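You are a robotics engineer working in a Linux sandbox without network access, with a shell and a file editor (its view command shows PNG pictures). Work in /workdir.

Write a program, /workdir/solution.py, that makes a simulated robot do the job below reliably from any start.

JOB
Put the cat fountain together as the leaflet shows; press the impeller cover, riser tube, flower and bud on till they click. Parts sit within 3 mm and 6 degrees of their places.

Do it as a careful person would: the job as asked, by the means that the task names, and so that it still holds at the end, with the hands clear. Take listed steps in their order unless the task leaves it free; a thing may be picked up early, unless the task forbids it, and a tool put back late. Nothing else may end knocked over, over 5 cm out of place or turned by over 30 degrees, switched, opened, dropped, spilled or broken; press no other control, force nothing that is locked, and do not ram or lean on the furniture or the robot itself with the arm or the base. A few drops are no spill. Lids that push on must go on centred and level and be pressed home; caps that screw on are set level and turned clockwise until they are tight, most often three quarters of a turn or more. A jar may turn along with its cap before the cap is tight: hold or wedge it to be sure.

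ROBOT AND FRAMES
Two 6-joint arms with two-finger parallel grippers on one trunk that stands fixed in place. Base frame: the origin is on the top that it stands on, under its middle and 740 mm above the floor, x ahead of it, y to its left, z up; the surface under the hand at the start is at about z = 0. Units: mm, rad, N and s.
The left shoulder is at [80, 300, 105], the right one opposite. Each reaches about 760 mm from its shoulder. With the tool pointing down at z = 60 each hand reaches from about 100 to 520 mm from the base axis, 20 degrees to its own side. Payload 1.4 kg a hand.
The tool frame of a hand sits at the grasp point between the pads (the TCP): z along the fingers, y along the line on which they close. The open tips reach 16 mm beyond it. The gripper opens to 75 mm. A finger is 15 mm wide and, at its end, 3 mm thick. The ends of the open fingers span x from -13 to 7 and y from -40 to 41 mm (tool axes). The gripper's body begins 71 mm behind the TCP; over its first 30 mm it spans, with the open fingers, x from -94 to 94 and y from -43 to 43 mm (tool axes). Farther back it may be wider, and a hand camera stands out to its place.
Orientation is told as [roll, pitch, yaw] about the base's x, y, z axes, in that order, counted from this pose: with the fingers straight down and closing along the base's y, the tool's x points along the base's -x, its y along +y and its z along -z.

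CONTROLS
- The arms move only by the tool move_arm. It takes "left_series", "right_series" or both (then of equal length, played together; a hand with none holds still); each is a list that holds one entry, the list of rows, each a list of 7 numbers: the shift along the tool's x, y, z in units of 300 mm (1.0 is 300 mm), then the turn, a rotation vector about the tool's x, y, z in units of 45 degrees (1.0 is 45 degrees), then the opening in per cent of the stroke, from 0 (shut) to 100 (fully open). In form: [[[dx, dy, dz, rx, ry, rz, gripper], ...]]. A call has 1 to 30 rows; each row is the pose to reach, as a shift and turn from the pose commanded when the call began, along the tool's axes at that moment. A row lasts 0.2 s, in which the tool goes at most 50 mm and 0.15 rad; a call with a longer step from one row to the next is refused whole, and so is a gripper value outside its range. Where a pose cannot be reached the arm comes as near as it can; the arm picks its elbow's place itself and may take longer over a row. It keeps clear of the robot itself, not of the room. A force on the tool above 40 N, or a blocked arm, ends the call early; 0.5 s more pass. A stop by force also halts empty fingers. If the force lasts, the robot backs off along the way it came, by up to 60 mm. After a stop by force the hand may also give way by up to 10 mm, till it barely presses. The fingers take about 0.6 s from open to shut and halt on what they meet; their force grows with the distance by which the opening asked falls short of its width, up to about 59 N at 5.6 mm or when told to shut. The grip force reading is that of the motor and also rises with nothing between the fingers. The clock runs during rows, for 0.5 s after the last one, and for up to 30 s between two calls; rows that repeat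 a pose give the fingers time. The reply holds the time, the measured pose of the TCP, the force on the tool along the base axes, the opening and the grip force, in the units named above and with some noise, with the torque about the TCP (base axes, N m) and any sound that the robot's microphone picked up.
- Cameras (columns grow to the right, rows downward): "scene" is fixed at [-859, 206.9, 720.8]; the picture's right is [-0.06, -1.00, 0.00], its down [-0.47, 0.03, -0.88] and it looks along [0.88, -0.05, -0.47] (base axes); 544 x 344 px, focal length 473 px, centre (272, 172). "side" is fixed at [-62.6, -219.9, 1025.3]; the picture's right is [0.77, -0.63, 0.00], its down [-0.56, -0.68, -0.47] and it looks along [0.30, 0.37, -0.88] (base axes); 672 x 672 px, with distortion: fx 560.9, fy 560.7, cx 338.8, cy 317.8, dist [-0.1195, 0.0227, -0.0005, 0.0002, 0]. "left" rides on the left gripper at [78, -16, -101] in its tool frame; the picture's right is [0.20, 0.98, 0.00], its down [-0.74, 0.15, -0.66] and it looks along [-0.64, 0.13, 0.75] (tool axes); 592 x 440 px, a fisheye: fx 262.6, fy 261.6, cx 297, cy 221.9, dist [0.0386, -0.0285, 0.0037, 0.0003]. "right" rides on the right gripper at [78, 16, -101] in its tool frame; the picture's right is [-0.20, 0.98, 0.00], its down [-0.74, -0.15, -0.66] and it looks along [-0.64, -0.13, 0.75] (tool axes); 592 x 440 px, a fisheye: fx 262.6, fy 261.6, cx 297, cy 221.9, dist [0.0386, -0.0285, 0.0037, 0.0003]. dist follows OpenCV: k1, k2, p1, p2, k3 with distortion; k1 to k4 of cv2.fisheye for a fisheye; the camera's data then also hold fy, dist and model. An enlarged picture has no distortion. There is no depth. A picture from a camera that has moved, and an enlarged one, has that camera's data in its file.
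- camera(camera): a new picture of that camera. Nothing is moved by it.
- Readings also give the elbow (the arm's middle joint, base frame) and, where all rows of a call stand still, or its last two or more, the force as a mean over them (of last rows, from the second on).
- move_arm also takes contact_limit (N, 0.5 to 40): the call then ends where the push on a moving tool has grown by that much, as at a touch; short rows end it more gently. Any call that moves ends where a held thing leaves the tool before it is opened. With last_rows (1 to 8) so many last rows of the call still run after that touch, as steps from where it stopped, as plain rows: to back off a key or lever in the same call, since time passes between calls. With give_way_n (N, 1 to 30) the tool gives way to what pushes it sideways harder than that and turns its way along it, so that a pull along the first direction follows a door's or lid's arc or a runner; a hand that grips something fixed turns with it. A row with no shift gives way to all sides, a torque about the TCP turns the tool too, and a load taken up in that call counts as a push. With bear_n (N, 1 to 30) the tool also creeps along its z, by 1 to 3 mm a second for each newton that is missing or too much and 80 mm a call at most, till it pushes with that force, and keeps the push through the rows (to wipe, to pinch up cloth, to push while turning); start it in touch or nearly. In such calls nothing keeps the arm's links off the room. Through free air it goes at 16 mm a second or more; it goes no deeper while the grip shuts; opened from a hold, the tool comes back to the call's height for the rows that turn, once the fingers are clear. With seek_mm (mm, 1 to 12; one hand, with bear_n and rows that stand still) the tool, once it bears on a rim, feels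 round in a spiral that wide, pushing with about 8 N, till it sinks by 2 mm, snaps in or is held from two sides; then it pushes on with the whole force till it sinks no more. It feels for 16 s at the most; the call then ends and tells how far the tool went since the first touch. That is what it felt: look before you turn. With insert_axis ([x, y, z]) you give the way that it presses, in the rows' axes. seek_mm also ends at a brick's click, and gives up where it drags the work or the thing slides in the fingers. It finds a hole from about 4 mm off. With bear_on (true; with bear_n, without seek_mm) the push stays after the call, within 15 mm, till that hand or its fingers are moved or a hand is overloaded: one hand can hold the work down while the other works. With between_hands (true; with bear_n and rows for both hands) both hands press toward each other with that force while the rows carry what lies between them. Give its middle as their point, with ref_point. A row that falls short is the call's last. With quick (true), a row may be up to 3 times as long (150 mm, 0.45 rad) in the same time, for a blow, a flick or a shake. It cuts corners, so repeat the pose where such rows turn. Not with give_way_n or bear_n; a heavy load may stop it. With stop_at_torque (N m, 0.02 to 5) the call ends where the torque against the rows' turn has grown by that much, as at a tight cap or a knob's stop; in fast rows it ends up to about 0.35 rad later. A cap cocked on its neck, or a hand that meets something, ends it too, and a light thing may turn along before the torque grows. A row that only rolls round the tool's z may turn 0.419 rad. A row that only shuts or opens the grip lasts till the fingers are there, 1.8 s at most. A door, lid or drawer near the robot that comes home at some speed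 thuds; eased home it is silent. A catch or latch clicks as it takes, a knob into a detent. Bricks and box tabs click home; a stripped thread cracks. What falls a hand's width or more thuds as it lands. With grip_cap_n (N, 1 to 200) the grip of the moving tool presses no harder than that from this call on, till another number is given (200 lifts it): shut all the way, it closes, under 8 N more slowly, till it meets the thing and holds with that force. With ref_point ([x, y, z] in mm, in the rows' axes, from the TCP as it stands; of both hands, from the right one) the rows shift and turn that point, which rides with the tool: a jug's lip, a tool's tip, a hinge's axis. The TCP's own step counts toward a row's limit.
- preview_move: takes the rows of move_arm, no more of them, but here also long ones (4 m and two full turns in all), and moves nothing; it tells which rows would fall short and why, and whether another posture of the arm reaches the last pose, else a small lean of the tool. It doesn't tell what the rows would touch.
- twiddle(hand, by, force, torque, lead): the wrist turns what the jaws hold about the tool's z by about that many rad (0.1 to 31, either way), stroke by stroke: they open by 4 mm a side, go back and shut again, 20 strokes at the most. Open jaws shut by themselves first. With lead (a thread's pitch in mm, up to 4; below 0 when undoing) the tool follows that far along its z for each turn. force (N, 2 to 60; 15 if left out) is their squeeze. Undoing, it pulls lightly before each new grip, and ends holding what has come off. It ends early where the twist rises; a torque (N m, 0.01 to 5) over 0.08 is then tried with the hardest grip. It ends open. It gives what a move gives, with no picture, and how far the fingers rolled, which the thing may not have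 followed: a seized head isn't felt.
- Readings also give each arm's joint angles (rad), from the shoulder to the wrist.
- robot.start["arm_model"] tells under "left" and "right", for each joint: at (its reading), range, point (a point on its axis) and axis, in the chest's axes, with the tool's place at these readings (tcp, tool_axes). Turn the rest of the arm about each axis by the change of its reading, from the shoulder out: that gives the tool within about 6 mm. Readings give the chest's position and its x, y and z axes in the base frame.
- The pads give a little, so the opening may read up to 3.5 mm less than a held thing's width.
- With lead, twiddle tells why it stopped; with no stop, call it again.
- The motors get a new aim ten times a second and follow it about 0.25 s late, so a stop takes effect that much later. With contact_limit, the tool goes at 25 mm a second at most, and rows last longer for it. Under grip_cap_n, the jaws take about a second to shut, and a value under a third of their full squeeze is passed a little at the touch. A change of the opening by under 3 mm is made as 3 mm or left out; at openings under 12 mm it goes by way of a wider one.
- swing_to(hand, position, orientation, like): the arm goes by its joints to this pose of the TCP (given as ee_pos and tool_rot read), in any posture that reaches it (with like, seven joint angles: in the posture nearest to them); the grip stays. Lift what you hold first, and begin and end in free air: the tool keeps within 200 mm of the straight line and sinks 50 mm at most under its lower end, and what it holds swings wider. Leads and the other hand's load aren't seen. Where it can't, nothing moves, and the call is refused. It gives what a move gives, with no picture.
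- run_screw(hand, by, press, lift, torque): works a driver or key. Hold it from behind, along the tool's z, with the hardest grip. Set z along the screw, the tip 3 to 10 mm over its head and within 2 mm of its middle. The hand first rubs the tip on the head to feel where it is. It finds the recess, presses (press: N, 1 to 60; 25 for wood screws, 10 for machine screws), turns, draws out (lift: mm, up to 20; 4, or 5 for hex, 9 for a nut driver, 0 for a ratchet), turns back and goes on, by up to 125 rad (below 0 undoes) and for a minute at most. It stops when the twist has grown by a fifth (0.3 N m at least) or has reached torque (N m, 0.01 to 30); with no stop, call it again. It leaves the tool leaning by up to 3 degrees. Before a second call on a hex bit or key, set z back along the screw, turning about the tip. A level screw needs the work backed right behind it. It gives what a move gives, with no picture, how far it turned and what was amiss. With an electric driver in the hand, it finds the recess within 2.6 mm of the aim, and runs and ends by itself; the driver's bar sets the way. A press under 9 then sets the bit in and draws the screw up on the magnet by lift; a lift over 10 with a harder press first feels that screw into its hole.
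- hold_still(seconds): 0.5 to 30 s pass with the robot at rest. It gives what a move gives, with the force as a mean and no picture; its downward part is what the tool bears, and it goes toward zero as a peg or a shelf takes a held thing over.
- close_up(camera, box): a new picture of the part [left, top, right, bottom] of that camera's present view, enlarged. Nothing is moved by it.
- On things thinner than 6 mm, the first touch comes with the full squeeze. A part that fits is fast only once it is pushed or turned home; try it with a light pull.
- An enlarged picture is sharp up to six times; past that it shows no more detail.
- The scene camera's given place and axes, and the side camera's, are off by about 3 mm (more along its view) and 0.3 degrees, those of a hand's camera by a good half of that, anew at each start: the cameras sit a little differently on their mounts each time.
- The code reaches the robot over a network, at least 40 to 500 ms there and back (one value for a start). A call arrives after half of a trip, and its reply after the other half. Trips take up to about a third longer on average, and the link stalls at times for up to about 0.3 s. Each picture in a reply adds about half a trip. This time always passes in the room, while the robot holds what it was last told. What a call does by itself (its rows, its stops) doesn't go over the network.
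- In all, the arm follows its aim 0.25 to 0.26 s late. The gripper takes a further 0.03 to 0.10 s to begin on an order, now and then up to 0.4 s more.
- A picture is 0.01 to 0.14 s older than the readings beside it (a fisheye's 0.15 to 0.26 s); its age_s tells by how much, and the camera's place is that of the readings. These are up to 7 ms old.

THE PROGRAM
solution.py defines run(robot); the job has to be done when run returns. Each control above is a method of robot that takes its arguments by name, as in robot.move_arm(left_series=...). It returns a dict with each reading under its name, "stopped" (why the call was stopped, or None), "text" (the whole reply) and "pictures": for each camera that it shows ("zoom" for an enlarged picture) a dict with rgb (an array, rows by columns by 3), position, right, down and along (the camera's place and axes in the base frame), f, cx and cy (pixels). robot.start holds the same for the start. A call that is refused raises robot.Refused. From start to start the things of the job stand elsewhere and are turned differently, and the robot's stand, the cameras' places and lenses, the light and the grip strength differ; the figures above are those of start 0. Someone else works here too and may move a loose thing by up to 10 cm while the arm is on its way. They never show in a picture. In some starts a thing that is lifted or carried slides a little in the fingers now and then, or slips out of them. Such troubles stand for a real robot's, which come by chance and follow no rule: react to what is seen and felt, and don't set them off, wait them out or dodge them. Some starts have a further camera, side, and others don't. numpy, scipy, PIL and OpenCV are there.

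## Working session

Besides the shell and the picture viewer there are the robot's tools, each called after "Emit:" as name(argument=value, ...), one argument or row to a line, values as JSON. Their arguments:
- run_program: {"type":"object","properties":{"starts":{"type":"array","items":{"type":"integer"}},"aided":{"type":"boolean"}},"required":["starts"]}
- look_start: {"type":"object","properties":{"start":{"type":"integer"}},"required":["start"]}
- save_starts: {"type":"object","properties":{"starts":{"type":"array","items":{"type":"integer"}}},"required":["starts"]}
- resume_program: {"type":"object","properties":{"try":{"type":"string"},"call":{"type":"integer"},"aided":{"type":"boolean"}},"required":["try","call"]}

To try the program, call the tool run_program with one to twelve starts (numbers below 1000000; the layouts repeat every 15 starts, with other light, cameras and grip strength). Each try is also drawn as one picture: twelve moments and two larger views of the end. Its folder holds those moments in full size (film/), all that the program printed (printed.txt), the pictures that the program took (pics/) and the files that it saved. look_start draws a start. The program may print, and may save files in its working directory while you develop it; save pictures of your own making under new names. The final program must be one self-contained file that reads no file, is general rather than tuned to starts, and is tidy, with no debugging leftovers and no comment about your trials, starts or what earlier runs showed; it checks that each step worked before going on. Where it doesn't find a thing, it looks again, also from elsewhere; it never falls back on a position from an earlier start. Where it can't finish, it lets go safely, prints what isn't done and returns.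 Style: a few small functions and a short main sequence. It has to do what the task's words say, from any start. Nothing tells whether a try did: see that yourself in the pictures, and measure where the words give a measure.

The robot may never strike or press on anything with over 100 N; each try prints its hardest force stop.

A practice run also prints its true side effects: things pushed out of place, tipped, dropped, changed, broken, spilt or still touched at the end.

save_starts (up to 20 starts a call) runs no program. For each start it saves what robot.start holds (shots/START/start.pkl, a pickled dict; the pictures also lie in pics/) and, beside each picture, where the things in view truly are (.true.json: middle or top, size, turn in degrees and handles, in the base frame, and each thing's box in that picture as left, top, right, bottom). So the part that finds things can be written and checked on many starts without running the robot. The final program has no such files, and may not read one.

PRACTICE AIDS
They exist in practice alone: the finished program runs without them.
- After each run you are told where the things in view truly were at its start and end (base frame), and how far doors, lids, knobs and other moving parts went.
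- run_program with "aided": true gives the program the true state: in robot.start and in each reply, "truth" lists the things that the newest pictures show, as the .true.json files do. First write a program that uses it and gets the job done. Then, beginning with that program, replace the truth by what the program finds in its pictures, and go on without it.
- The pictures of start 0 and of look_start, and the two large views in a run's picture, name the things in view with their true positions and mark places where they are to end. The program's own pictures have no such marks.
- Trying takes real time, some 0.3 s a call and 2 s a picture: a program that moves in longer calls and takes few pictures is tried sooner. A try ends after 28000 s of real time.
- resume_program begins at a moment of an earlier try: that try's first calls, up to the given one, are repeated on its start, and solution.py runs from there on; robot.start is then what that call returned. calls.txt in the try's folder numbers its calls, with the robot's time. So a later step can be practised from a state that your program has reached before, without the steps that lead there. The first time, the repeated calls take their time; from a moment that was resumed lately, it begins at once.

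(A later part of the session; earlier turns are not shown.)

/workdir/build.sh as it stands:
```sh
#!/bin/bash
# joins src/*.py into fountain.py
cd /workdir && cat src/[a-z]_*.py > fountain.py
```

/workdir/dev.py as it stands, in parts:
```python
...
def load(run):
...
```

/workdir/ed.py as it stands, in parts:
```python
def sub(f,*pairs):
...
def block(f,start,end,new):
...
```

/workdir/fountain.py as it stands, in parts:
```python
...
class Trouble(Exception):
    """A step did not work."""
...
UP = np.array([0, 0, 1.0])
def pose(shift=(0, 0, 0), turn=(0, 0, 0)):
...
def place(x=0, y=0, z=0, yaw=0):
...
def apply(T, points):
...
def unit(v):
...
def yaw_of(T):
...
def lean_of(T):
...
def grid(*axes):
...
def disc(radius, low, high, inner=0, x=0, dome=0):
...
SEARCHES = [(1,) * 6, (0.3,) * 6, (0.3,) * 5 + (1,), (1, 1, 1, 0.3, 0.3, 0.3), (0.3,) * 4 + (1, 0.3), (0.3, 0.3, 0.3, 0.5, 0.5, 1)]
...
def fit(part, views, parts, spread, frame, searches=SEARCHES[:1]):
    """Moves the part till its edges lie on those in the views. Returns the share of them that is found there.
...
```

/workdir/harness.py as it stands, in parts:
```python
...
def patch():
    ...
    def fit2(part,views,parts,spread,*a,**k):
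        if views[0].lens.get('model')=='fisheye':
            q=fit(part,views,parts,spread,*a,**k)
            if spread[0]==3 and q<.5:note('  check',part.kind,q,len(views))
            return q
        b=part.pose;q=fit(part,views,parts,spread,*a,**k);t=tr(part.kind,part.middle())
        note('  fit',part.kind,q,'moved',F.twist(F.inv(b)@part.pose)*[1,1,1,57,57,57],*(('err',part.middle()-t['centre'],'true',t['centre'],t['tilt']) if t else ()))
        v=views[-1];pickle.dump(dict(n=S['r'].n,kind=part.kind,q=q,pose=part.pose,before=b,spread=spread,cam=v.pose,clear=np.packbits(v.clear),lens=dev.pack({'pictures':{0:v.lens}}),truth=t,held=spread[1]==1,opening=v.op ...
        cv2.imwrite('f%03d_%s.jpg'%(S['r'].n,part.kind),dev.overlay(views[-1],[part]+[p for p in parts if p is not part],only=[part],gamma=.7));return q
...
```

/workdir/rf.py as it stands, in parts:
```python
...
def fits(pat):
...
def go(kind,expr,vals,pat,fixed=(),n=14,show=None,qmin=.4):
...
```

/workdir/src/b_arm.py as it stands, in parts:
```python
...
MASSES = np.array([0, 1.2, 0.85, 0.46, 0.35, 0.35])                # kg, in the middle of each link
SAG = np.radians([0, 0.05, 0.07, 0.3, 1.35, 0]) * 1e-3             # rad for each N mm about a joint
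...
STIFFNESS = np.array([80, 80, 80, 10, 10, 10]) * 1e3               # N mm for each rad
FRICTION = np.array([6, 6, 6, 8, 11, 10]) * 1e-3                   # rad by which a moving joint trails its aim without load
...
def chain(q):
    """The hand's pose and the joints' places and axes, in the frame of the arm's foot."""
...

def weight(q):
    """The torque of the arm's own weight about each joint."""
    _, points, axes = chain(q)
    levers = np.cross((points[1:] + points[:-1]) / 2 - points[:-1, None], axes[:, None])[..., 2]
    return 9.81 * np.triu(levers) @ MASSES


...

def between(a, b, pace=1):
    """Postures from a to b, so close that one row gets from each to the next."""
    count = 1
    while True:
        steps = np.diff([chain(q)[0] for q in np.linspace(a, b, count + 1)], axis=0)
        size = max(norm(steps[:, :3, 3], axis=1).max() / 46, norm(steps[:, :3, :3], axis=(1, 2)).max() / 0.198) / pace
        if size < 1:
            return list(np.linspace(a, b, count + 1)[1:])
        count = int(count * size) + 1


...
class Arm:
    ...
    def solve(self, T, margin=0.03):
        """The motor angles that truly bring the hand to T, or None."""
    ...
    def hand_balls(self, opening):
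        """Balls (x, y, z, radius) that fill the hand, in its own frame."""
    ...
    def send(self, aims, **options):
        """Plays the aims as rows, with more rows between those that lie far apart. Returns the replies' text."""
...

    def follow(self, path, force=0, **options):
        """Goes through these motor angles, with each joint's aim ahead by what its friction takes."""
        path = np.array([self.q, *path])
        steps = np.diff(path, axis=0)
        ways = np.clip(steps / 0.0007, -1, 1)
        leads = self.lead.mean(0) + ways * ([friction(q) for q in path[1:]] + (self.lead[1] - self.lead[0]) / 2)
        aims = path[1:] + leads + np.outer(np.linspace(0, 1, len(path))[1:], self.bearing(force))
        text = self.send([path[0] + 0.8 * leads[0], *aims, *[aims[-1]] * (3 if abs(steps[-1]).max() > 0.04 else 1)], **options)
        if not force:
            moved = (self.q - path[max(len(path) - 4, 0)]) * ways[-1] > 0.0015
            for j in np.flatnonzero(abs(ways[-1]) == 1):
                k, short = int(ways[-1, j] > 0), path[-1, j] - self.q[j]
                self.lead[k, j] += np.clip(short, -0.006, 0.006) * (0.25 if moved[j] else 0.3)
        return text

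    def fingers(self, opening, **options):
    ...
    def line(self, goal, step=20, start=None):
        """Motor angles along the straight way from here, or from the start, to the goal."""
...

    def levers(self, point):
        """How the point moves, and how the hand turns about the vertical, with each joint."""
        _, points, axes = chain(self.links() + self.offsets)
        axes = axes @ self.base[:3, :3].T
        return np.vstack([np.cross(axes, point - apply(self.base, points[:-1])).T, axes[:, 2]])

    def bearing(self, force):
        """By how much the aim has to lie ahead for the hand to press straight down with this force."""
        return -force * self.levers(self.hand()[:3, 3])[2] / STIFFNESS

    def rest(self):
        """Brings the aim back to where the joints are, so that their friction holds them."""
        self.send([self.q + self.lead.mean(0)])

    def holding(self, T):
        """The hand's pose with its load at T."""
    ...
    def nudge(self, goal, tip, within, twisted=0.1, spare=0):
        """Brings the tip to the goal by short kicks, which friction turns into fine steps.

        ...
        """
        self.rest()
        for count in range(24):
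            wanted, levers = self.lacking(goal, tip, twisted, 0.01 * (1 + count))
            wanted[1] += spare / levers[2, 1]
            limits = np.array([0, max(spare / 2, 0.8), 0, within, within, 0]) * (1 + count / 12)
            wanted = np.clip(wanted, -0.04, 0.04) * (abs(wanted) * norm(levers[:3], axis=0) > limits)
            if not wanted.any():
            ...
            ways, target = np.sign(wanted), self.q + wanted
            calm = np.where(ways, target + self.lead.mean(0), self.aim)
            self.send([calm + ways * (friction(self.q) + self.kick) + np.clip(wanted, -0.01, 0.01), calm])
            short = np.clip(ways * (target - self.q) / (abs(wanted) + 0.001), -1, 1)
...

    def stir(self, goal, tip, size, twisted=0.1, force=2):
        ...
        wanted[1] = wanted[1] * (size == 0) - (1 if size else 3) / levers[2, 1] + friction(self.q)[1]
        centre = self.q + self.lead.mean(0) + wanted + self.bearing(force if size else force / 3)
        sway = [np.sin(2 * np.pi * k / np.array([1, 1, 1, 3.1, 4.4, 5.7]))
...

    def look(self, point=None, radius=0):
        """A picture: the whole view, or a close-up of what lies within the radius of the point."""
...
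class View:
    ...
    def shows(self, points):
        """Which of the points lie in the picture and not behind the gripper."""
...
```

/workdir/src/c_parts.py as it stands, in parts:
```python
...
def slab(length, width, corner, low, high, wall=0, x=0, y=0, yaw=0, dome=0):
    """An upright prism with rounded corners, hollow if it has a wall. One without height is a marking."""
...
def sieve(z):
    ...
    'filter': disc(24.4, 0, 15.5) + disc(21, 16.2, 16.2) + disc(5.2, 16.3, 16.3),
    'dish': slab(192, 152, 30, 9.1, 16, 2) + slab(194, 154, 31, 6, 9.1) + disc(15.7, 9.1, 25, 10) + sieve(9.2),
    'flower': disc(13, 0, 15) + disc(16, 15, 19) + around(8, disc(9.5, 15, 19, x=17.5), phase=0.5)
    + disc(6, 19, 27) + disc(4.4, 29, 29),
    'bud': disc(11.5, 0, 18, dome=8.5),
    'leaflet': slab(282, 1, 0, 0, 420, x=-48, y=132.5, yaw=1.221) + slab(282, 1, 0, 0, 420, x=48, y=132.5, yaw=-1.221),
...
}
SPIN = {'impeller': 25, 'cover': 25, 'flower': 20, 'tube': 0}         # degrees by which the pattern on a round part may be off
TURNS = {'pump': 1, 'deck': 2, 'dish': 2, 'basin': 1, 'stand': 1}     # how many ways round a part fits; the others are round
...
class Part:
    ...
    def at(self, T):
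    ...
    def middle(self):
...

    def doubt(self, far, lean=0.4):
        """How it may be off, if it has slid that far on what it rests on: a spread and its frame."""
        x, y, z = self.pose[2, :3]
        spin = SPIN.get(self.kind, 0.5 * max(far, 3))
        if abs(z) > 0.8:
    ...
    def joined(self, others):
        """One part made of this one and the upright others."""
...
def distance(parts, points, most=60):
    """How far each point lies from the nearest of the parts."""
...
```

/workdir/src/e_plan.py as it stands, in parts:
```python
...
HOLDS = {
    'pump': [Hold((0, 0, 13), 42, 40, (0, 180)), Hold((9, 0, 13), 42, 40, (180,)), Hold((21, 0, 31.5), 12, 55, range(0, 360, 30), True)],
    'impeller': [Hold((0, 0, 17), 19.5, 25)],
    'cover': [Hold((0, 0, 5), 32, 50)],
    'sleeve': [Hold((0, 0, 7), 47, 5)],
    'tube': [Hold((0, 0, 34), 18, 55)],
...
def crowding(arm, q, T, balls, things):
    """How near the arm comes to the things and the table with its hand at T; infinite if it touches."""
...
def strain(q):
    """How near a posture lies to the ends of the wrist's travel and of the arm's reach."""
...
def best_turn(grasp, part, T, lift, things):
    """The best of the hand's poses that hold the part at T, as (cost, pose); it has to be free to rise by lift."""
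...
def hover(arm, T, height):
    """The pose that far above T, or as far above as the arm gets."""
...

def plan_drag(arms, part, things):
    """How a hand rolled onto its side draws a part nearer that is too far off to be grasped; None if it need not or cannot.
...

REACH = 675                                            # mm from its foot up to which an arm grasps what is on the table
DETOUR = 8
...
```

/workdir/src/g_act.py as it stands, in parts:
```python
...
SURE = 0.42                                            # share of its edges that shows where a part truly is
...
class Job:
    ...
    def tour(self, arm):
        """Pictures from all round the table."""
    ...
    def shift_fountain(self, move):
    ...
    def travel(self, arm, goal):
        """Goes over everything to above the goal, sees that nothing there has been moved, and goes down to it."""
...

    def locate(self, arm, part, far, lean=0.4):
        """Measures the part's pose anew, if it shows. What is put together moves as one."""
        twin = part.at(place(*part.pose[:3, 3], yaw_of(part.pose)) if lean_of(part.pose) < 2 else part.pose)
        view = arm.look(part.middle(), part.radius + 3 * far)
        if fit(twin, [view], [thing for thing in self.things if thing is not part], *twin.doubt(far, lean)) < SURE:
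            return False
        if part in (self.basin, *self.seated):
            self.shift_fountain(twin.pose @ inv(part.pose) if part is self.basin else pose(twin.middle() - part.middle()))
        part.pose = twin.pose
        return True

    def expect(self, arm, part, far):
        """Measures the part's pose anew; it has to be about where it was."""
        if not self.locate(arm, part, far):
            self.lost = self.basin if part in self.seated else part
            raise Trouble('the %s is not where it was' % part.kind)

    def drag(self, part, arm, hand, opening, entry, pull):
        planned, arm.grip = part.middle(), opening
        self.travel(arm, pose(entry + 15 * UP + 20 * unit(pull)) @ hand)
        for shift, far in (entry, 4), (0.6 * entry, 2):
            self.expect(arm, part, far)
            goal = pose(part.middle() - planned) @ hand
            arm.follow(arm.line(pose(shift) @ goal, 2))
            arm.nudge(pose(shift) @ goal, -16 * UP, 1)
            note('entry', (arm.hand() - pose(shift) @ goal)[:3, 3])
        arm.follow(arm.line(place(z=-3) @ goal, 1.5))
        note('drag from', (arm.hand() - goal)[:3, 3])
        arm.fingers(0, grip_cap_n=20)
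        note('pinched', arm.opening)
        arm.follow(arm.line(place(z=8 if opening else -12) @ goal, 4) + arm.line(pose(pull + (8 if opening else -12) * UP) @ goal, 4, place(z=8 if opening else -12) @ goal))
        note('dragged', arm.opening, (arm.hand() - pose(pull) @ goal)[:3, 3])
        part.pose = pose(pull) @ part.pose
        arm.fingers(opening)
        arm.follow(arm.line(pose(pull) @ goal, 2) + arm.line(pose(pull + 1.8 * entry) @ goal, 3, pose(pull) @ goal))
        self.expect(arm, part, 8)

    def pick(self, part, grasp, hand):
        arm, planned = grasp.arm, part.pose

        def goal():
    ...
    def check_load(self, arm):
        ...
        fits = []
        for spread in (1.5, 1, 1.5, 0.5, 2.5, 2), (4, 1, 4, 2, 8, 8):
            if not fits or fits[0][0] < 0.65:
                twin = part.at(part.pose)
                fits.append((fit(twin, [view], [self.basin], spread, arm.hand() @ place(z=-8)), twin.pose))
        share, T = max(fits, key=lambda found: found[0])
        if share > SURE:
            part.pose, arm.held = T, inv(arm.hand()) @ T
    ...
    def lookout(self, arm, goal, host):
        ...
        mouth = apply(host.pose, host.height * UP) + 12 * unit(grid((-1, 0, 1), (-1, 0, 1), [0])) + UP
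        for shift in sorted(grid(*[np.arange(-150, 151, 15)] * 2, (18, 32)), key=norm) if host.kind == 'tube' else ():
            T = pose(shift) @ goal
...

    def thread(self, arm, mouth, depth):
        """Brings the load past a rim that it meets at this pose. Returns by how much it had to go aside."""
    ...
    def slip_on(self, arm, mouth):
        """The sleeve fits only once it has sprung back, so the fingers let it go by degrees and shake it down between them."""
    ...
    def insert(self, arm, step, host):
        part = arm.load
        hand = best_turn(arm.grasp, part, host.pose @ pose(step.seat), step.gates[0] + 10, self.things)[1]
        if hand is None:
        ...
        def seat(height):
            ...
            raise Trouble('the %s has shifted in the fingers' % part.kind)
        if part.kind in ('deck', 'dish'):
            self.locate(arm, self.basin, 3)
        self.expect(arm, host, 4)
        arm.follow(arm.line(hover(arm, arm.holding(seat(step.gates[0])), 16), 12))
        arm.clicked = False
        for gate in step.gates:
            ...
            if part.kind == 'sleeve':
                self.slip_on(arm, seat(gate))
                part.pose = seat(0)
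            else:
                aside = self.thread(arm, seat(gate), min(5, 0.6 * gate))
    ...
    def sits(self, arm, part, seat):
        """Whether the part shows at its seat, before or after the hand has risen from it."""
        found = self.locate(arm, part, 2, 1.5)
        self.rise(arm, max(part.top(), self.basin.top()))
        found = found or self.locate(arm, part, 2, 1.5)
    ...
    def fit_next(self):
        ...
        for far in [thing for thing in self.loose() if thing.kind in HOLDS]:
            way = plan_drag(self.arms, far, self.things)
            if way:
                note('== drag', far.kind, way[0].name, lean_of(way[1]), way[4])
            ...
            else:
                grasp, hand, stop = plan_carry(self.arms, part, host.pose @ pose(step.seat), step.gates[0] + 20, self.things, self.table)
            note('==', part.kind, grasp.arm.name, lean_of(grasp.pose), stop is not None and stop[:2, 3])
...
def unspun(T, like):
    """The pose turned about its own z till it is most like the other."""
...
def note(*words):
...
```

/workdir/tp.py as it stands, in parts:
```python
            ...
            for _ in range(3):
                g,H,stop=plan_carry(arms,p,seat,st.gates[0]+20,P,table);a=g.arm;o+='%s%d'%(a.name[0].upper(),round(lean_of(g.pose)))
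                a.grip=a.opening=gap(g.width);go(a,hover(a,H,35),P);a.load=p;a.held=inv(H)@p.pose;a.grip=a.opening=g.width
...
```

View /workdir/v/a.png

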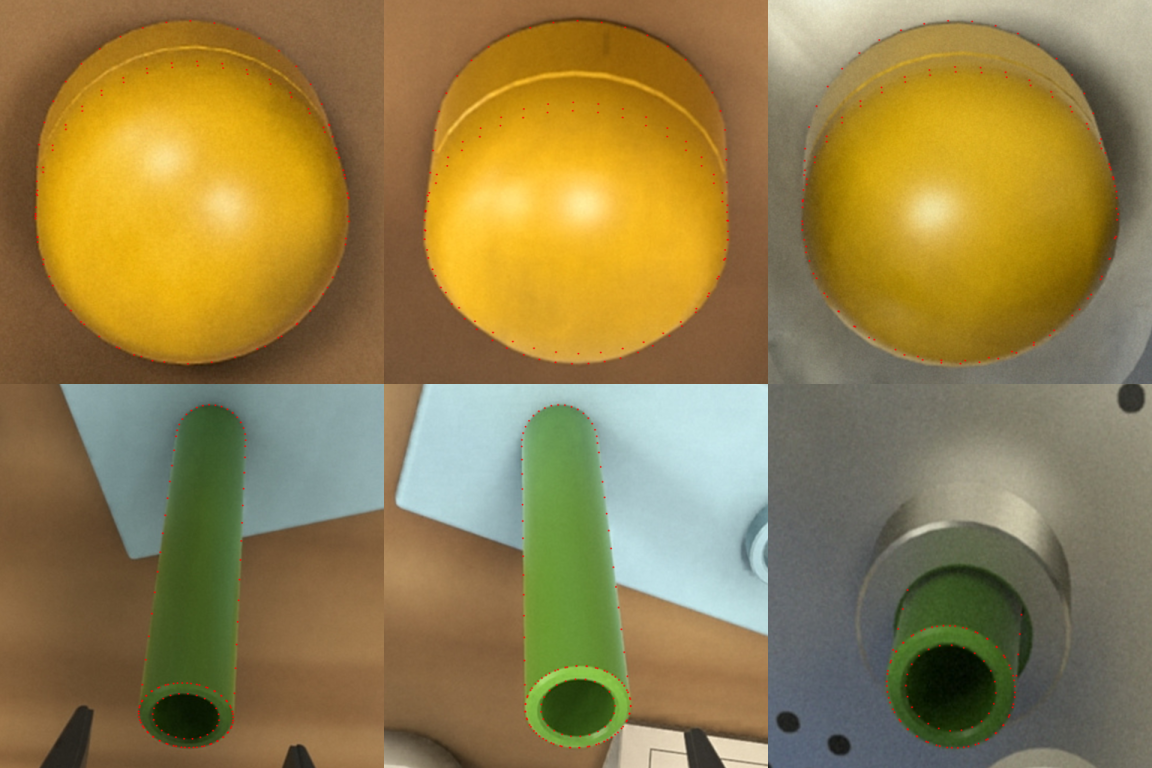

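```bash
cd /workdir && cat > t5.py <<'E'
from rf import *
for d in 8.5,10.5:a=go('bud','disc(11.5,0,zc)+disc(r2,1,z,dome=d)',dict(zc=7,r2=11.25,z=18,d=d),'030*',n=20)
a=go('bud','disc(11.5,0,z,dome=d)+disc(11.5,zc,zc)',dict(zc=7,z=18,d=9),'030*',n=20)
E
OMP_NUM_THREADS=1 python t5.py
```

```text
bud 29 q0.66 zc=7.50(0.03) r2=11.68(0.01) z=18.45(0.07) d=7.50(0.13)
bud 29 q0.66 zc=7.23(0.03) r2=11.69(0.01) z=18.85(0.07) d=8.37(0.13)
bud 29 q0.74 zc=6.83(0.03) z=17.57(0.07) d=7.46(0.13)
```

```bash
cd /workdir && cat > e1.py <<'E'
from ed import *
block('src/b_arm.py',"def weight(q):","def between(",'''def weight(q, load=0):
    """The torque about each joint of the arm's own weight and of a load (N) in its hand."""
    _, points, axes = chain(q)
    levers = np.cross(np.vstack([(points[1:] + points[:-1]) / 2, points[-1]]) - points[:-1, None], axes[:, None])[..., 2]
    return np.triu(levers) @ [*(9.81 * MASSES), load]


def sag(q):
    return SAG * weight(q)


def friction(q, load=0):
    return FRICTION + 0.18 * abs(weight(q, load)) / STIFFNESS


''')
sub('src/b_arm.py',
'''        leads = self.lead.mean(0) + ways * ([friction(q) for q in path[1:]] + (self.lead[1] - self.lead[0]) / 2)
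        aims = path[1:] + leads + np.outer(np.linspace(0, 1, len(path))[1:], self.bearing(force))
        text = self.send([path[0] + 0.8 * leads[0], *aims, *[aims[-1]] * (3 if abs(steps[-1]).max() > 0.04 else 1)], **options)
''','''        leads = ways * ([friction(q, self.burden()) for q in path[1:]] + (self.lead[1] - self.lead[0]) / 2)
        aims = leads + [self.calm(q, push) for q, push in zip(path, np.linspace(0, force, len(path)))][1:]
        text = self.send([self.calm(self.q) + 0.8 * leads[0], *aims, *[aims[-1]] * (3 if abs(steps[-1]).max() > 0.04 else 1)])
''',"def follow(self, path, force=0, **options):","def follow(self, path, force=0):",
'''    def bearing(self, force):
        """By how much the aim has to lie ahead for the hand to press straight down with this force."""
        return -force * self.levers(self.hand()[:3, 3])[2] / STIFFNESS
''','''    def burden(self):
        return WEIGHTS.get(self.load.kind, 0.2) if self.load else 0

    def calm(self, q, force=0):
        """The aim at which the joints stay at q without their friction, while the hand presses down with this force."""
        return q + self.lead.mean(0) + (weight(q, force) - weight(q, self.burden() + 0.3)) / STIFFNESS
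''',
"self.send([self.q + self.lead.mean(0)])","self.send([self.calm(self.q)])",
"calm = np.where(ways, target + self.lead.mean(0), self.aim)","calm = np.where(ways, self.calm(target), self.aim)",
"ways * (friction(self.q) + self.kick)","ways * (friction(self.q, self.burden()) + self.kick)",
"centre = self.q + self.lead.mean(0) + wanted + self.bearing(force if size else force / 3)","centre = self.calm(self.q + wanted, force if size else force / 3)",
'''        self.rest()
        for count in range(24):
''','''        self.rest()
        for count in range(24):
            if norm(apply(goal, tip) - apply(self.hand(), tip)) > 25 - 0.7 * count:
                raise Trouble('the %s hand is held up by something' % self.name)
''')
sub('src/c_parts.py',"'bud': disc(11.5, 0, 18, dome=8.5),","'bud': disc(11.5, 0, 18, dome=8.5) + disc(11.4, 7, 7),",
"+ disc(15.7, 9.1, 25, 10) + sieve(9.2),","+ disc(15.7, 9.1, 25, 10) + sieve(9.2)\n    + slab(180, 140, 25, 0, 6, 3),",
"SPIN = {","WEIGHTS = {'pump': 1.5, 'deck': 1.3, 'dish': 1.9}                     # N; the other parts weigh next to nothing\nSPIN = {",
'''    def doubt(self, far, lean=0.4):''','''    def doubt(self, far, lean=0.4, spun=True):''',
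"spin = SPIN.get(self.kind, 0.5 * max(far, 3))","spin = (SPIN if spun else {}).get(self.kind, 0.5 * max(far, 3))")
block('src/e_plan.py',"def plan_drag(","REACH = 675",'''def far_holds(part):
    """Ways to pinch a far part with the hand rolled so that its camera clears the table: the hand's pose, the opening, the way in.

    They are told from the table under the part's middle, with x ahead. The flower is taken by a petal, the sleeve by its wall.
    """
    width, top = HOLDS[part.kind][-1].width, np.ptp(part.points()[:, 2])
    for tilt, roll, side in grid(np.radians((56, 60, 63, 66)), [1.57] if part.kind == 'flower' else (0.35, 0.6, 0.8), (1, -1)):
        if part.kind == 'flower':
            tips, opening, entry = (-16, 0, 17 * np.sin(tilt)), 28, (-22, 0, 2)
        elif part.kind == 'sleeve' and lean_of(part.pose) < 25:
            tips, opening, entry = (5, 20 * side, 20), 22, (0, 0, 20)
        else:
            tips, opening, entry = (4, 0, 0.7 * top), width + 10, (-8, 0, top)
        yield pose(tips, (0, -tilt, 0)) @ place(z=16, yaw=-roll * side), opening, np.array(entry), 4 * roll - 8 * tilt * (roll > 1)


def plan_drag(arms, part, things):
    """How to draw a part nearer that is too far off to be grasped; None if it need not or cannot be.

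    Returns the arm, the hand's pose at the part, the fingers' opening, the shift from which it comes in and that by which it draws.
    """
    arm = min(arms, key=lambda arm: norm(arm.foot[:3, 3] - part.middle()))
    x, y, _ = part.middle() - arm.foot[:3, 3]
    ahead = place(*part.middle()[:2], part.points()[:, 2].min(), np.arctan2(y, x))
    others, best = [thing for thing in things if thing is not part], (np.inf, None)
    for hold, opening, entry, extra in far_holds(part) if np.hypot(x, y) > REACH else ():
        for heading, bearing, end in grid((0, -0.3, 0.3), (0, -0.5, 0.5), (-60, -15)):
            frame, cost = ahead @ place(yaw=heading), extra + 2 * abs(heading) + 2 * abs(bearing) + end / 10
            pull = (ahead @ place(yaw=bearing))[:3, 0] * (REACH + end - np.hypot(x, y)) / np.cos(bearing)
            for shift in (pose(share * pull + (4 - ahead[2, 3]) * UP) for share in np.linspace(0, 1, 5) if cost < best[0]):
                hand, room = shift @ frame @ hold, distance(others, apply(shift, part.points())).min()
                q = arm.solve(hand) if room > 8 and arm.solve(place(z=entry[2]) @ hand, 0) is not None else None
                cost += np.inf if q is None else (strain(q) + crowding(arm, q, hand, arm.hand_balls(opening), others) + 100 / room) / 3
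            if cost < best[0]:
                best = cost, (arm, frame @ hold, opening, frame[:3, :3] @ entry, pull)
    return best[1]


''')
block('src/g_act.py',"    def locate(","    def pick(",'''    def locate(self, arm, part, far, lean=0.4):
        """Measures the part's pose anew, if it shows. What is put together moves as one."""
        inside = self.seated if part is self.basin else []
        twin, view = part.joined(inside), arm.look(part.middle(), part.radius + 3 * far)
        twin.pose = place(*part.pose[:3, 3], yaw_of(part.pose)) if lean_of(part.pose) < 2 else part.pose
        others = [thing for thing in self.things if thing not in (part, *inside)]
        if fit(twin, [view], others, *twin.doubt(far, lean, part not in self.seated), SEARCHES) < SURE:
            return False
        if part in (self.basin, *self.seated):
            self.shift_fountain(twin.pose @ inv(part.pose) if part is self.basin else pose(twin.middle() - part.middle()))
        part.pose = twin.pose
        return True

    def expect(self, arm, part, far):
        """Measures the part's pose anew; it has to be about where it was."""
        if not self.locate(arm, part, far):
            self.lost = self.basin if part in self.seated else part
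            raise Trouble('the %s is not where it was' % part.kind)

    def drag(self, part, arm, hand, opening, entry, pull):
        planned, arm.grip = part.middle(), opening
        self.travel(arm, hover(arm, pose(entry + 20 * unit(pull)) @ hand, 15))
        for shift, far in (entry, 4), (0.7 * entry, 2):
            self.expect(arm, part, far)
            goal = pose(part.middle() - planned) @ hand
            arm.follow(arm.line(pose(shift) @ goal, 2))
            arm.nudge(pose(shift) @ goal, -16 * UP, 1)
            note('entry', (arm.hand() - pose(shift) @ goal)[:3, 3])
        arm.follow(arm.line(place(z=-3 * (part.kind == 'flower')) @ goal, 1.5))
        if part.kind != 'flower':
            arm.nudge(goal, -16 * UP, 0.8)
        note('drag from', (arm.hand() - goal)[:3, 3])
        arm.fingers(0, grip_cap_n=min(2 * HOLDS[part.kind][0].force, 20))
        note('pinched', arm.opening)
        arm.follow(arm.tour([place(z=8) @ goal, pose(pull + 8 * UP) @ goal, pose(pull) @ goal], 4))
        note('dragged', arm.opening, (arm.hand() - pose(pull) @ goal)[:3, 3])
        part.pose = pose(pull) @ part.pose
        arm.fingers(opening)
        arm.follow(arm.tour([pose(pull) @ goal, pose(pull + 1.8 * entry) @ goal], 3))
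        self.expect(arm, part, 8)

''')
sub('src/b_arm.py',"    def levers(self, point):",'''    def tour(self, goals, step):
        """Motor angles along the straight ways from here to one goal after the other."""
        return [q for start, goal in zip([self.hand(), *goals], goals) for q in self.line(goal, step, start)]

    def levers(self, point):''')
sub('src/b_arm.py',"def tour(self, goals","def lines(self, goals")
sub('src/g_act.py',"arm.tour([","arm.lines([",
'''        for spread in (1.5, 1, 1.5, 0.5, 2.5, 2), (4, 1, 4, 2, 8, 8):
            if not fits or fits[0][0] < 0.65:
                twin = part.at(part.pose)
                fits.append((fit(twin, [view], [self.basin], spread, arm.hand() @ place(z=-8)), twin.pose))
        share, T = max(fits, key=lambda found: found[0])
''','''        for spread, handicap in ((1.5, 1, 1.5, 0.5, 2.5, 2), 0), ((3, 1, 3, 1, 6, 7), 0.03):
            twin, others = part.at(part.pose), [thing for thing in self.things if thing is not part]
            fits.append((fit(twin, [view], others, spread, arm.hand() @ place(z=-8), SEARCHES) - handicap, twin.pose))
        share, T = max(fits, key=lambda found: found[0])
''',
"for shift in sorted(grid(*[np.arange(-150, 151, 15)] * 2, (18, 32)), key=norm) if","for shift in sorted(grid(*[np.arange(-150, 151, 15)] * 2, (18, 28)), key=lambda v: norm(v) - 3 * v[2]) if",
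'''    def thread(self''','''    def cross(self, arm, goal, host):
        """Brings the load from the lookout to above the goal, high enough to pass over its host."""
        high = hover(arm, goal, 28)
        for _ in range(3):
            arm.follow(arm.line(hover(arm, arm.hand(), (high - arm.hand())[2, 3]), 4))
            if arm.load.points()[:, 2].min() + min((high - arm.hand())[2, 3], 0) > host.top() + 6:
                return arm.follow(arm.line(high, 8))
        raise Trouble('the %s hangs too low to pass over the %s' % (arm.load.kind, host.kind))

    def thread(self''',
'''        if part.kind in ('deck', 'dish'):
            self.locate(arm, self.basin, 3)
        self.expect(arm, host, 4)
        arm.follow(arm.line(hover(arm, arm.holding(seat(step.gates[0])), 16), 12))
''','''        self.expect(arm, host, 2.5 if host is not self.basin and self.locate(arm, self.basin, 4) else 4)
        if host.kind == 'tube':
            self.cross(arm, arm.holding(seat(step.gates[0])), host)
        arm.follow(arm.line(hover(arm, arm.holding(seat(step.gates[0])), 16), 12))
''',
"hand = best_turn(arm.grasp, part, host.pose @ pose(step.seat), step.gates[0] + 10, self.things)[1]","hand = best_turn(arm.grasp, part, host.pose @ pose(step.seat), step.gates[0] + 16, self.things)[1]",
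"step.gates[0] + 20, self.things, self.table)","step.gates[0] + 24, self.things, self.table)",
'''                self.slip_on(arm, seat(gate))
                part.pose = seat(0)
''','''                self.slip_on(arm, seat(gate))
''',
'''        found = self.locate(arm, part, 2, 1.5)
        self.rise''','''        part.pose = seat if part.kind in TURNS else unspun(seat, part.pose)
        found = self.locate(arm, part, 2, 1.5)
        self.rise''',
'''            way = plan_drag(self.arms, far, self.things)
''','''            way = plan_drag(self.arms, far, self.things)
''')
E
python e1.py; ./build.sh; cat tp.py | grep -n "gates"; sed -i 's/gates\[0\]+20/gates[0]+24/' tp.py; (OMP_NUM_THREADS=1 python tp.py 0 1 2 3 4 5 6 > o1.txt &  OMP_NUM_THREADS=1 python tp.py 7 8 9 10 11 12 13 14 > o2.txt; wait); cat o1.txt o2.txt | cut -c1-150
```

```text
27:                g,H,stop=plan_carry(arms,p,seat,st.gates[0]+20,P,table);a=g.arm;o+='%s%d'%(a.name[0].upper(),round(lean_of(g.pose)))
29:                T,l=(seat,st.gates[0]+10) if stop is None else (stop,30)
0 DRAG flower 56 120 pu:L40>L6 im:L6 co:L18 sl:L40>L0 tu:L18 de:L6 fi:R18 fi:R6>L0 di:L6 fl:L40>L12 bu:R0>L12 30s
1 pu:L12 im:L6 co:L40>L12 sl:L18 tu:L0 de:L32 fi:R0>L6 fi:L18 di:L6 fl:L40>L12 bu:L20 17s
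2 pu:L12 im:R24>L6 co:L12 sl:L12 tu:L24 de:L6 fi:L18 fi:R6>L6 di:L6 fl:L32 bu:R18>L12 19s
3 pu:L12>R12 im:L0 co:L10 sl:L0 tu:R18 de:L6 fi:R24 fi:R24 di:L12 fl:L12 bu:R32 14s
4 pu:L6 im:L18 co:L0 sl:L32>L0 tu:L12 de:L6 fi:R18>L0 fi:R12>L6 di:L6 fl:L18 bu:R6>L12 23s
5 pu:L12 im:L0 co:L0 sl:L10 tu:L12 de:L6 fi:R10>L0 fi:R18 di:L6 fl:L12 bu:L24 14s
6 pu:L12 im:L10 co:L0 sl:L0 tu:R18 de:L12 fi:R24 fi:R6 di:R24 fl:L12 bu:R24 10s
7 pu:R24>R6 im:R6 co:R6 sl:L6>R0 tu:R12 de:R6 fi:R46>R0 fi:R12 di:R6 fl:L32>R12 bu:R18 21s
8 DRAG sleeve 63 141 pu:L40>L12 im:L32 co:L12 sl:L40>L12 tu:L12 de:L12 fi:L32 fi:R0>L6 di:L12 fl:L40>L12 bu:L32 21s
9 pu:L6 im:R12 co:L0 sl:L24 tu:L18 de:L12 fi:R18 fi:R18 di:L12 fl:L50>L12 bu:R30 15s
10 DRAG flower 63 159 pu:L32 im:R24 co:L24 sl:L46>L0 tu:L12 de:L12 fi:L6 fi:L12 di:L12 fl:L40>L12 bu:L20 15s
11 pu:L12 im:R12 co:L12 sl:L12 tu:R12 de:L6 fi:L12 fi:R12 di:L18 fl:L12 bu:R24 10s
12 pu:L12>L6 im:R12 co:L6 sl:L6 tu:R12 de:L6 fi:R18 fi:R6 di:L18 fl:L12 bu:R20 12s
13 pu:L12>L12 im:L6 co:L18 sl:L12 tu:L0 de:L6 fi:L46>L6 fi:R32>L6 di:L6 fl:L12 bu:L24 18s
14 DRAG flower 56 96 pu:L32>L6 im:L24 co:L12 sl:L50>L0 tu:L18 de:L12 fi:L6 fi:R10>L12 di:L12 fl:L40>L12 bu:L12 22s
```

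```bash
cd /workdir && sed -i 's/yaw=-roll \* side/yaw=roll * side/' src/e_plan.py && ./build.sh; sed -i 's/held=spread\[1\]==1,/held=spread[1]==1 and spread[0]>1,/' harness.py
```

```text
(no output)
```

Emit:
run_program(
  starts=[53,55,57,62,64,65,66,69],
  aided=true,
)

```text
start 53: the program ran to its end; ended at 281 s after 134 calls; force stops 0; side effects: none; picture: runs/031_start53/film.png
truly, at the start (base frame, mm): fountain basin middle [385.0, 182.0, 48.0], turned -139.0 degrees; fountain pump middle [612.0, 215.0, 22.0], turned -29.0 degrees; pump impeller middle [597.0, 145.0, 14.0], turned -48.0 degrees; sponge sleeve middle [757.0, 545.0, 12.0], turned -78.0 degrees; filter deck middle [475.0, 426.0, 11.0], turned -13.0 degrees; carbon filter middle [190.0, -246.0, 8.0], turned 149.0 degrees; carbon filter middle [19.0, -167.0, 8.0], turned -153.0 degrees; drinking dish middle [167.0, 64.0, 13.0], turned -140.0 degrees; impeller cover middle [488.0, 71.0, 11.0], turned 22.0 degrees; riser tube middle [280.0, -81.0, 53.0], turned -132.0 degrees; flower bud middle [538.0, 22.0, 9.0], turned 156.0 degrees; drying stand middle [302.0, -58.0, 12.0], turned -132.0 degrees; leaflet middle [745.0, 29.0, 133.0], turned -136.0 degrees
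truly, at the end (base frame, mm): fountain basin middle [385.0, 182.0, 48.0], turned -139.0 degrees; fountain pump middle [612.0, 215.0, 22.0], turned -29.0 degrees; pump impeller middle [597.0, 145.0, 14.0], turned -48.0 degrees; sponge sleeve middle [781.0, 546.0, 12.0], turned -43.0 degrees; filter deck middle [475.0, 426.0, 11.0], turned -13.0 degrees; carbon filter middle [190.0, -246.0, 8.0], turned 149.0 degrees; carbon filter middle [19.0, -167.0, 8.0], turned -153.0 degrees; drinking dish middle [167.0, 64.0, 13.0], turned -140.0 degrees; impeller cover middle [488.0, 71.0, 11.0], turned 22.0 degrees; riser tube middle [280.0, -81.0, 53.0], turned -132.0 degrees; flower spout middle [617.0, 502.0, 15.0], turned 131.0 degrees; flower bud middle [538.0, 22.0, 9.0], turned 156.0 degrees; drying stand middle [302.0, -58.0, 12.0], turned -132.0 degrees

start 55: the program ran to its end; ended at 1500 s after 751 calls; force stops 0; side effects: none; picture: runs/031_start55/film.png
truly, at the start (base frame, mm): fountain basin middle [394.0, 152.0, 48.0], turned 36.0 degrees; fountain pump middle [587.0, 516.0, 22.0], turned 19.0 degrees; pump impeller middle [476.0, -51.0, 14.0], turned -90.0 degrees; sponge sleeve middle [719.0, 282.0, 12.0], turned 148.0 degrees; filter deck middle [454.0, 403.0, 11.0], turned -64.0 degrees; carbon filter middle [137.0, -77.0, 8.0], turned 152.0 degrees; carbon filter middle [199.0, -146.0, 8.0], turned -84.0 degrees; drinking dish middle [216.0, 29.0, 13.0], turned -49.0 degrees; impeller cover middle [596.0, 272.0, 11.0], turned 107.0 degrees; riser tube middle [314.0, -87.0, 53.0], turned -136.0 degrees; flower spout middle [818.0, 459.0, 15.0], turned 116.0 degrees; flower bud middle [48.0, -75.0, 9.0], turned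 -84.0 degrees; drying stand middle [337.0, -64.0, 12.0], turned -136.0 degrees; leaflet middle [747.0, 53.0, 133.0], turned -135.0 degrees
truly, at the end (base frame, mm): fountain basin middle [393.0, 152.0, 48.0], turned 36.0 degrees; pump impeller middle [364.0, 131.0, 41.0], turned -30.0 degrees; sponge sleeve middle [363.0, 132.0, 50.0], turned 174.0 degrees; filter deck middle [392.0, 152.0, 77.0], turned -144.0 degrees; carbon filter middle [436.0, 183.0, 78.0], turned -82.0 degrees; carbon filter middle [348.0, 121.0, 78.0], turned -64.0 degrees; drinking dish middle [394.0, 152.0, 103.0], turned 36.0 degrees; impeller cover middle [364.0, 131.0, 49.0], turned 31.0 degrees; riser tube middle [393.0, 152.0, 85.0], turned -98.0 degrees; flower spout middle [393.0, 152.0, 135.0], turned 75.0 degrees; flower bud middle [393.0, 152.0, 151.0], turned 149.0 degrees; drying stand middle [339.0, -65.0, 12.0], turned -134.0 degrees

start 57: the program ran to its end; ended at 1137 s after 577 calls; force stops 0; side effects: none; picture: runs/031_start57/film.png
truly, at the start (base frame, mm): fountain basin middle [245.0, 77.0, 48.0], turned -82.0 degrees; fountain pump middle [402.0, 139.0, 22.0], turned -170.0 degrees; pump impeller middle [410.0, -300.0, 14.0], turned -119.0 degrees; sponge sleeve middle [500.0, 409.0, 12.0], turned -25.0 degrees; filter deck middle [228.0, 346.0, 11.0], turned -82.0 degrees; carbon filter middle [422.0, -440.0, 8.0], turned 4.0 degrees; carbon filter middle [505.0, -228.0, 8.0], turned 75.0 degrees; drinking dish middle [245.0, -156.0, 13.0], turned -101.0 degrees; impeller cover middle [458.0, 522.0, 11.0], turned 170.0 degrees; riser tube middle [384.0, -177.0, 53.0], turned -109.0 degrees; flower spout middle [432.0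, 318.0, 15.0], turned -74.0 degrees; flower bud middle [138.0, -364.0, 9.0], turned -7.0 degrees; drying stand middle [395.0, -147.0, 12.0], turned -109.0 degrees; leaflet middle [600.0, 40.0, 133.0], turned -99.0 degrees
truly, at the end (base frame, mm): fountain basin middle [245.0, 77.0, 48.0], turned -82.0 degrees; fountain pump middle [242.0, 97.0, 30.0], turned -82.0 degrees; pump impeller middle [239.0, 112.0, 41.0], turned -111.0 degrees; sponge sleeve middle [239.0, 112.0, 50.0], turned -98.0 degrees; filter deck middle [245.0, 76.0, 77.0], turned -82.0 degrees; carbon filter middle [251.0, 21.0, 78.0], turned 131.0 degrees; carbon filter middle [237.0, 129.0, 78.0], turned 82.0 degrees; drinking dish middle [245.0, 77.0, 103.0], turned -82.0 degrees; impeller cover middle [240.0, 112.0, 49.0], turned 95.0 degrees; riser tube middle [245.0, 77.0, 85.0], turned -56.0 degrees; flower spout middle [245.0, 77.0, 135.0], turned -121.0 degrees; flower bud middle [245.0, 77.0, 151.0], turned 165.0 degrees; drying stand middle [395.0, -147.0, 12.0], turned -108.0 degrees

start 62: the program ran to its end; ended at 1050 s after 540 calls; force stops 0; side effects: none; picture: runs/031_start62/film.png
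truly, at the start (base frame, mm): fountain basin middle [306.0, 280.0, 48.0], turned 172.0 degrees; fountain pump middle [395.0, 437.0, 22.0], turned -47.0 degrees; pump impeller middle [578.0, -160.0, 14.0], turned 124.0 degrees; sponge sleeve middle [200.0, 621.0, 12.0], turned -177.0 degrees; filter deck middle [246.0, 467.0, 11.0], turned -180.0 degrees; carbon filter middle [295.0, -135.0, 8.0], turned 170.0 degrees; carbon filter middle [330.0, -239.0, 8.0], turned 143.0 degrees; drinking dish middle [208.0, 28.0, 13.0], turned -68.0 degrees; impeller cover middle [316.0, 573.0, 11.0], turned -91.0 degrees; riser tube middle [494.0, 13.0, 53.0], turned -58.0 degrees; flower spout middle [412.0, 748.0, 15.0], turned 9.0 degrees; flower bud middle [500.0, -91.0, 9.0], turned 78.0 degrees; leaflet middle [601.0, 358.0, 133.0], turned -87.0 degrees; drying stand middle [477.0, 40.0, 12.0], turned -58.0 degrees
truly, at the end (base frame, mm): fountain basin middle [306.0, 280.0, 48.0], turned 172.0 degrees; fountain pump middle [327.0, 276.0, 30.0], turned 172.0 degrees; pump impeller middle [341.0, 274.0, 41.0], turned -68.0 degrees; sponge sleeve middle [342.0, 274.0, 50.0], turned 119.0 degrees; filter deck middle [306.0, 279.0, 77.0], turned 172.0 degrees; carbon filter middle [252.0, 287.0, 78.0], turned -124.0 degrees; carbon filter middle [358.0, 271.0, 78.0], turned -179.0 degrees; drinking dish middle [307.0, 279.0, 103.0], turned -8.0 degrees; impeller cover middle [342.0, 274.0, 49.0], turned -143.0 degrees; riser tube middle [306.0, 279.0, 85.0], turned -33.0 degrees; flower spout middle [306.0, 279.0, 135.0], turned -46.0 degrees; flower bud middle [306.0, 279.0, 151.0], turned 145.0 degrees; leaflet middle [601.0, 358.0, 133.0], turned -87.0 degrees

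start 64: the program ran to its end; ended at 994 s after 569 calls; force stops 0; side effects: none; picture: runs/031_start64/film.png
truly, at the start (base frame, mm): fountain basin middle [315.0, 275.0, 48.0], turned -29.0 degrees; fountain pump middle [485.0, 234.0, 22.0], turned -90.0 degrees; pump impeller middle [217.0, -167.0, 14.0], turned 62.0 degrees; sponge sleeve middle [505.0, 670.0, 12.0], turned 23.0 degrees; filter deck middle [203.0, 564.0, 11.0], turned 6.0 degrees; carbon filter middle [509.0, -58.0, 8.0], turned -160.0 degrees; carbon filter middle [484.0, -167.0, 8.0], turned -48.0 degrees; drinking dish middle [292.0, -6.0, 13.0], turned -88.0 degrees; impeller cover middle [406.0, 541.0, 11.0], turned -145.0 degrees; riser tube middle [462.0, 70.0, 53.0], turned -95.0 degrees; flower spout middle [407.0, 646.0, 15.0], turned -112.0 degrees; flower bud middle [268.0, -247.0, 9.0], turned -172.0 degrees; drying stand middle [465.0, 102.0, 12.0], turned -95.0 degrees; leaflet middle [687.0, 346.0, 133.0], turned -96.0 degrees
truly, at the end (base frame, mm): fountain basin middle [315.0, 275.0, 48.0], turned -29.0 degrees; fountain pump middle [296.0, 285.0, 30.0], turned -29.0 degrees; pump impeller middle [282.0, 292.0, 41.0], turned 113.0 degrees; sponge sleeve middle [282.0, 293.0, 50.0], turned -98.0 degrees; filter deck middle [313.0, 275.0, 77.0], turned -29.0 degrees; carbon filter middle [267.0, 302.0, 78.0], turned -131.0 degrees; drinking dish middle [314.0, 275.0, 103.0], turned -28.0 degrees; impeller cover middle [282.0, 292.0, 49.0], turned 91.0 degrees; riser tube middle [314.0, 275.0, 85.0], turned -64.0 degrees; flower spout middle [314.0, 275.0, 135.0], turned -172.0 degrees; flower bud middle [314.0, 275.0, 151.0], turned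 -82.0 degrees

start 65: the program ran to its end; ended at 852 s after 526 calls; force stops 0; side effects: none; picture: runs/031_start65/film.png
truly, at the start (base frame, mm): fountain basin middle [214.0, 209.0, 48.0], turned -98.0 degrees; fountain pump middle [460.0, 369.0, 22.0], turned 25.0 degrees; pump impeller middle [382.0, 245.0, 14.0], turned 31.0 degrees; sponge sleeve middle [403.0, 685.0, 12.0], turned 78.0 degrees; filter deck middle [308.0, 443.0, 11.0], turned -97.0 degrees; carbon filter middle [408.0, -161.0, 8.0], turned -43.0 degrees; carbon filter middle [360.0, -275.0, 8.0], turned -1.0 degrees; drinking dish middle [164.0, -12.0, 13.0], turned -10.0 degrees; impeller cover middle [413.0, 297.0, 11.0], turned -152.0 degrees; riser tube middle [416.0, 3.0, 53.0], turned -75.0 degrees; flower spout middle [298.0, 592.0, 15.0], turned -20.0 degrees; flower bud middle [334.0, -159.0, 9.0], turned 126.0 degrees; leaflet middle [628.0, 274.0, 133.0], turned -93.0 degrees; drying stand middle [408.0, 34.0, 12.0], turned -75.0 degrees
truly, at the end (base frame, mm): fountain basin middle [214.0, 209.0, 48.0], turned -98.0 degrees; fountain pump middle [216.0, 230.0, 30.0], turned -98.0 degrees; pump impeller middle [218.0, 245.0, 41.0], turned -50.0 degrees; sponge sleeve middle [217.0, 244.0, 50.0], turned -60.0 degrees; filter deck middle [213.0, 209.0, 77.0], turned -98.0 degrees; carbon filter middle [205.0, 155.0, 78.0], turned 22.0 degrees; carbon filter middle [220.0, 263.0, 78.0], turned -84.0 degrees; drinking dish middle [214.0, 209.0, 103.0], turned 81.0 degrees; impeller cover middle [218.0, 245.0, 49.0], turned 98.0 degrees; riser tube middle [213.0, 209.0, 85.0], turned -67.0 degrees; flower spout middle [213.0, 209.0, 135.0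], turned -120.0 degrees; flower bud middle [213.0, 209.0, 151.0], turned 164.0 degrees; leaflet middle [628.0, 274.0, 133.0], turned -93.0 degrees

start 66: the program ran to its end; ended at 1047 s after 557 calls; force stops 0; side effects: none; picture: runs/031_start66/film.png
truly, at the start (base frame, mm): fountain basin middle [298.0, 79.0, 48.0], turned -118.0 degrees; fountain pump middle [479.0, 201.0, 22.0], turned 126.0 degrees; pump impeller middle [476.0, 35.0, 14.0], turned -68.0 degrees; sponge sleeve middle [436.0, 378.0, 12.0], turned 93.0 degrees; filter deck middle [280.0, 313.0, 11.0], turned 9.0 degrees; carbon filter middle [278.0, -413.0, 8.0], turned 22.0 degrees; carbon filter middle [517.0, -301.0, 8.0], turned -13.0 degrees; drinking dish middle [319.0, -167.0, 13.0], turned -86.0 degrees; impeller cover middle [464.0, 297.0, 11.0], turned -162.0 degrees; riser tube middle [483.0, -175.0, 53.0], turned -90.0 degrees; flower spout middle [333.0, 524.0, 15.0], turned -92.0 degrees; flower bud middle [246.0, -307.0, 9.0], turned 97.0 degrees; drying stand middle [483.0, -143.0, 12.0], turned -90.0 degrees; leaflet middle [675.0, 41.0, 133.0], turned -100.0 degrees
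truly, at the end (base frame, mm): fountain basin middle [298.0, 79.0, 48.0], turned -118.0 degrees; fountain pump middle [308.0, 97.0, 30.0], turned -117.0 degrees; pump impeller middle [315.0, 110.0, 41.0], turned 92.0 degrees; sponge sleeve middle [314.0, 111.0, 50.0], turned -74.0 degrees; filter deck middle [298.0, 78.0, 77.0], turned -118.0 degrees; carbon filter middle [324.0, 126.0, 78.0], turned 114.0 degrees; carbon filter middle [272.0, 30.0, 78.0], turned 94.0 degrees; drinking dish middle [298.0, 79.0, 103.0], turned -119.0 degrees; riser tube middle [298.0, 78.0, 85.0], turned -46.0 degrees; flower spout middle [298.0, 78.0, 135.0], turned -173.0 degrees; flower bud middle [298.0, 78.0, 151.0], turned -156.0 degrees; drying stand middle [483.0, -143.0, 12.0], turned -90.0 degrees

start 69: the program ran to its end; ended at 471 s after 226 calls; force stops 0; side effects: none; picture: runs/031_start69/film.png
truly, at the start (base frame, mm): fountain basin middle [333.0, 74.0, 48.0], turned -39.0 degrees; fountain pump middle [233.0, 213.0, 22.0], turned 61.0 degrees; pump impeller middle [399.0, -83.0, 14.0], turned 61.0 degrees; sponge sleeve middle [597.0, 260.0, 12.0], turned -38.0 degrees; filter deck middle [352.0, 360.0, 11.0], turned -6.0 degrees; carbon filter middle [195.0, -276.0, 8.0], turned 64.0 degrees; carbon filter middle [14.0, -165.0, 8.0], turned -19.0 degrees; drinking dish middle [154.0, -46.0, 13.0], turned -130.0 degrees; impeller cover middle [460.0, 118.0, 11.0], turned -38.0 degrees; riser tube middle [251.0, -143.0, 53.0], turned -127.0 degrees; flower spout middle [729.0, 285.0, 15.0], turned -34.0 degrees; flower bud middle [133.0, -343.0, 9.0], turned -118.0 degrees; drying stand middle [270.0, -117.0, 12.0], turned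 -127.0 degrees; leaflet middle [572.0, -107.0, 133.0], turned -133.0 degrees
truly, at the end (base frame, mm): fountain basin middle [333.0, 74.0, 48.0], turned -39.0 degrees; fountain pump middle [315.0, 87.0, 30.0], turned -38.0 degrees; pump impeller middle [303.0, 96.0, 41.0], turned 73.0 degrees; sponge sleeve middle [597.0, 260.0, 12.0], turned -38.0 degrees; filter deck middle [352.0, 360.0, 11.0], turned -6.0 degrees; carbon filter middle [195.0, -276.0, 8.0], turned 64.0 degrees; carbon filter middle [14.0, -165.0, 8.0], turned -19.0 degrees; drinking dish middle [154.0, -46.0, 13.0], turned -130.0 degrees; impeller cover middle [460.0, 118.0, 11.0], turned -38.0 degrees; riser tube middle [251.0, -143.0, 53.0], turned -127.0 degrees; flower spout middle [729.0, 285.0, 15.0], turned -34.0 degrees; flower bud middle [133.0, -343.0, 9.0], turned -118.0 degrees; leaflet middle [572.0, -107.0, 133.0], turned -133.0 degrees; drying stand middle [270.0, -117.0, 12.0], turned -127.0 degrees
```

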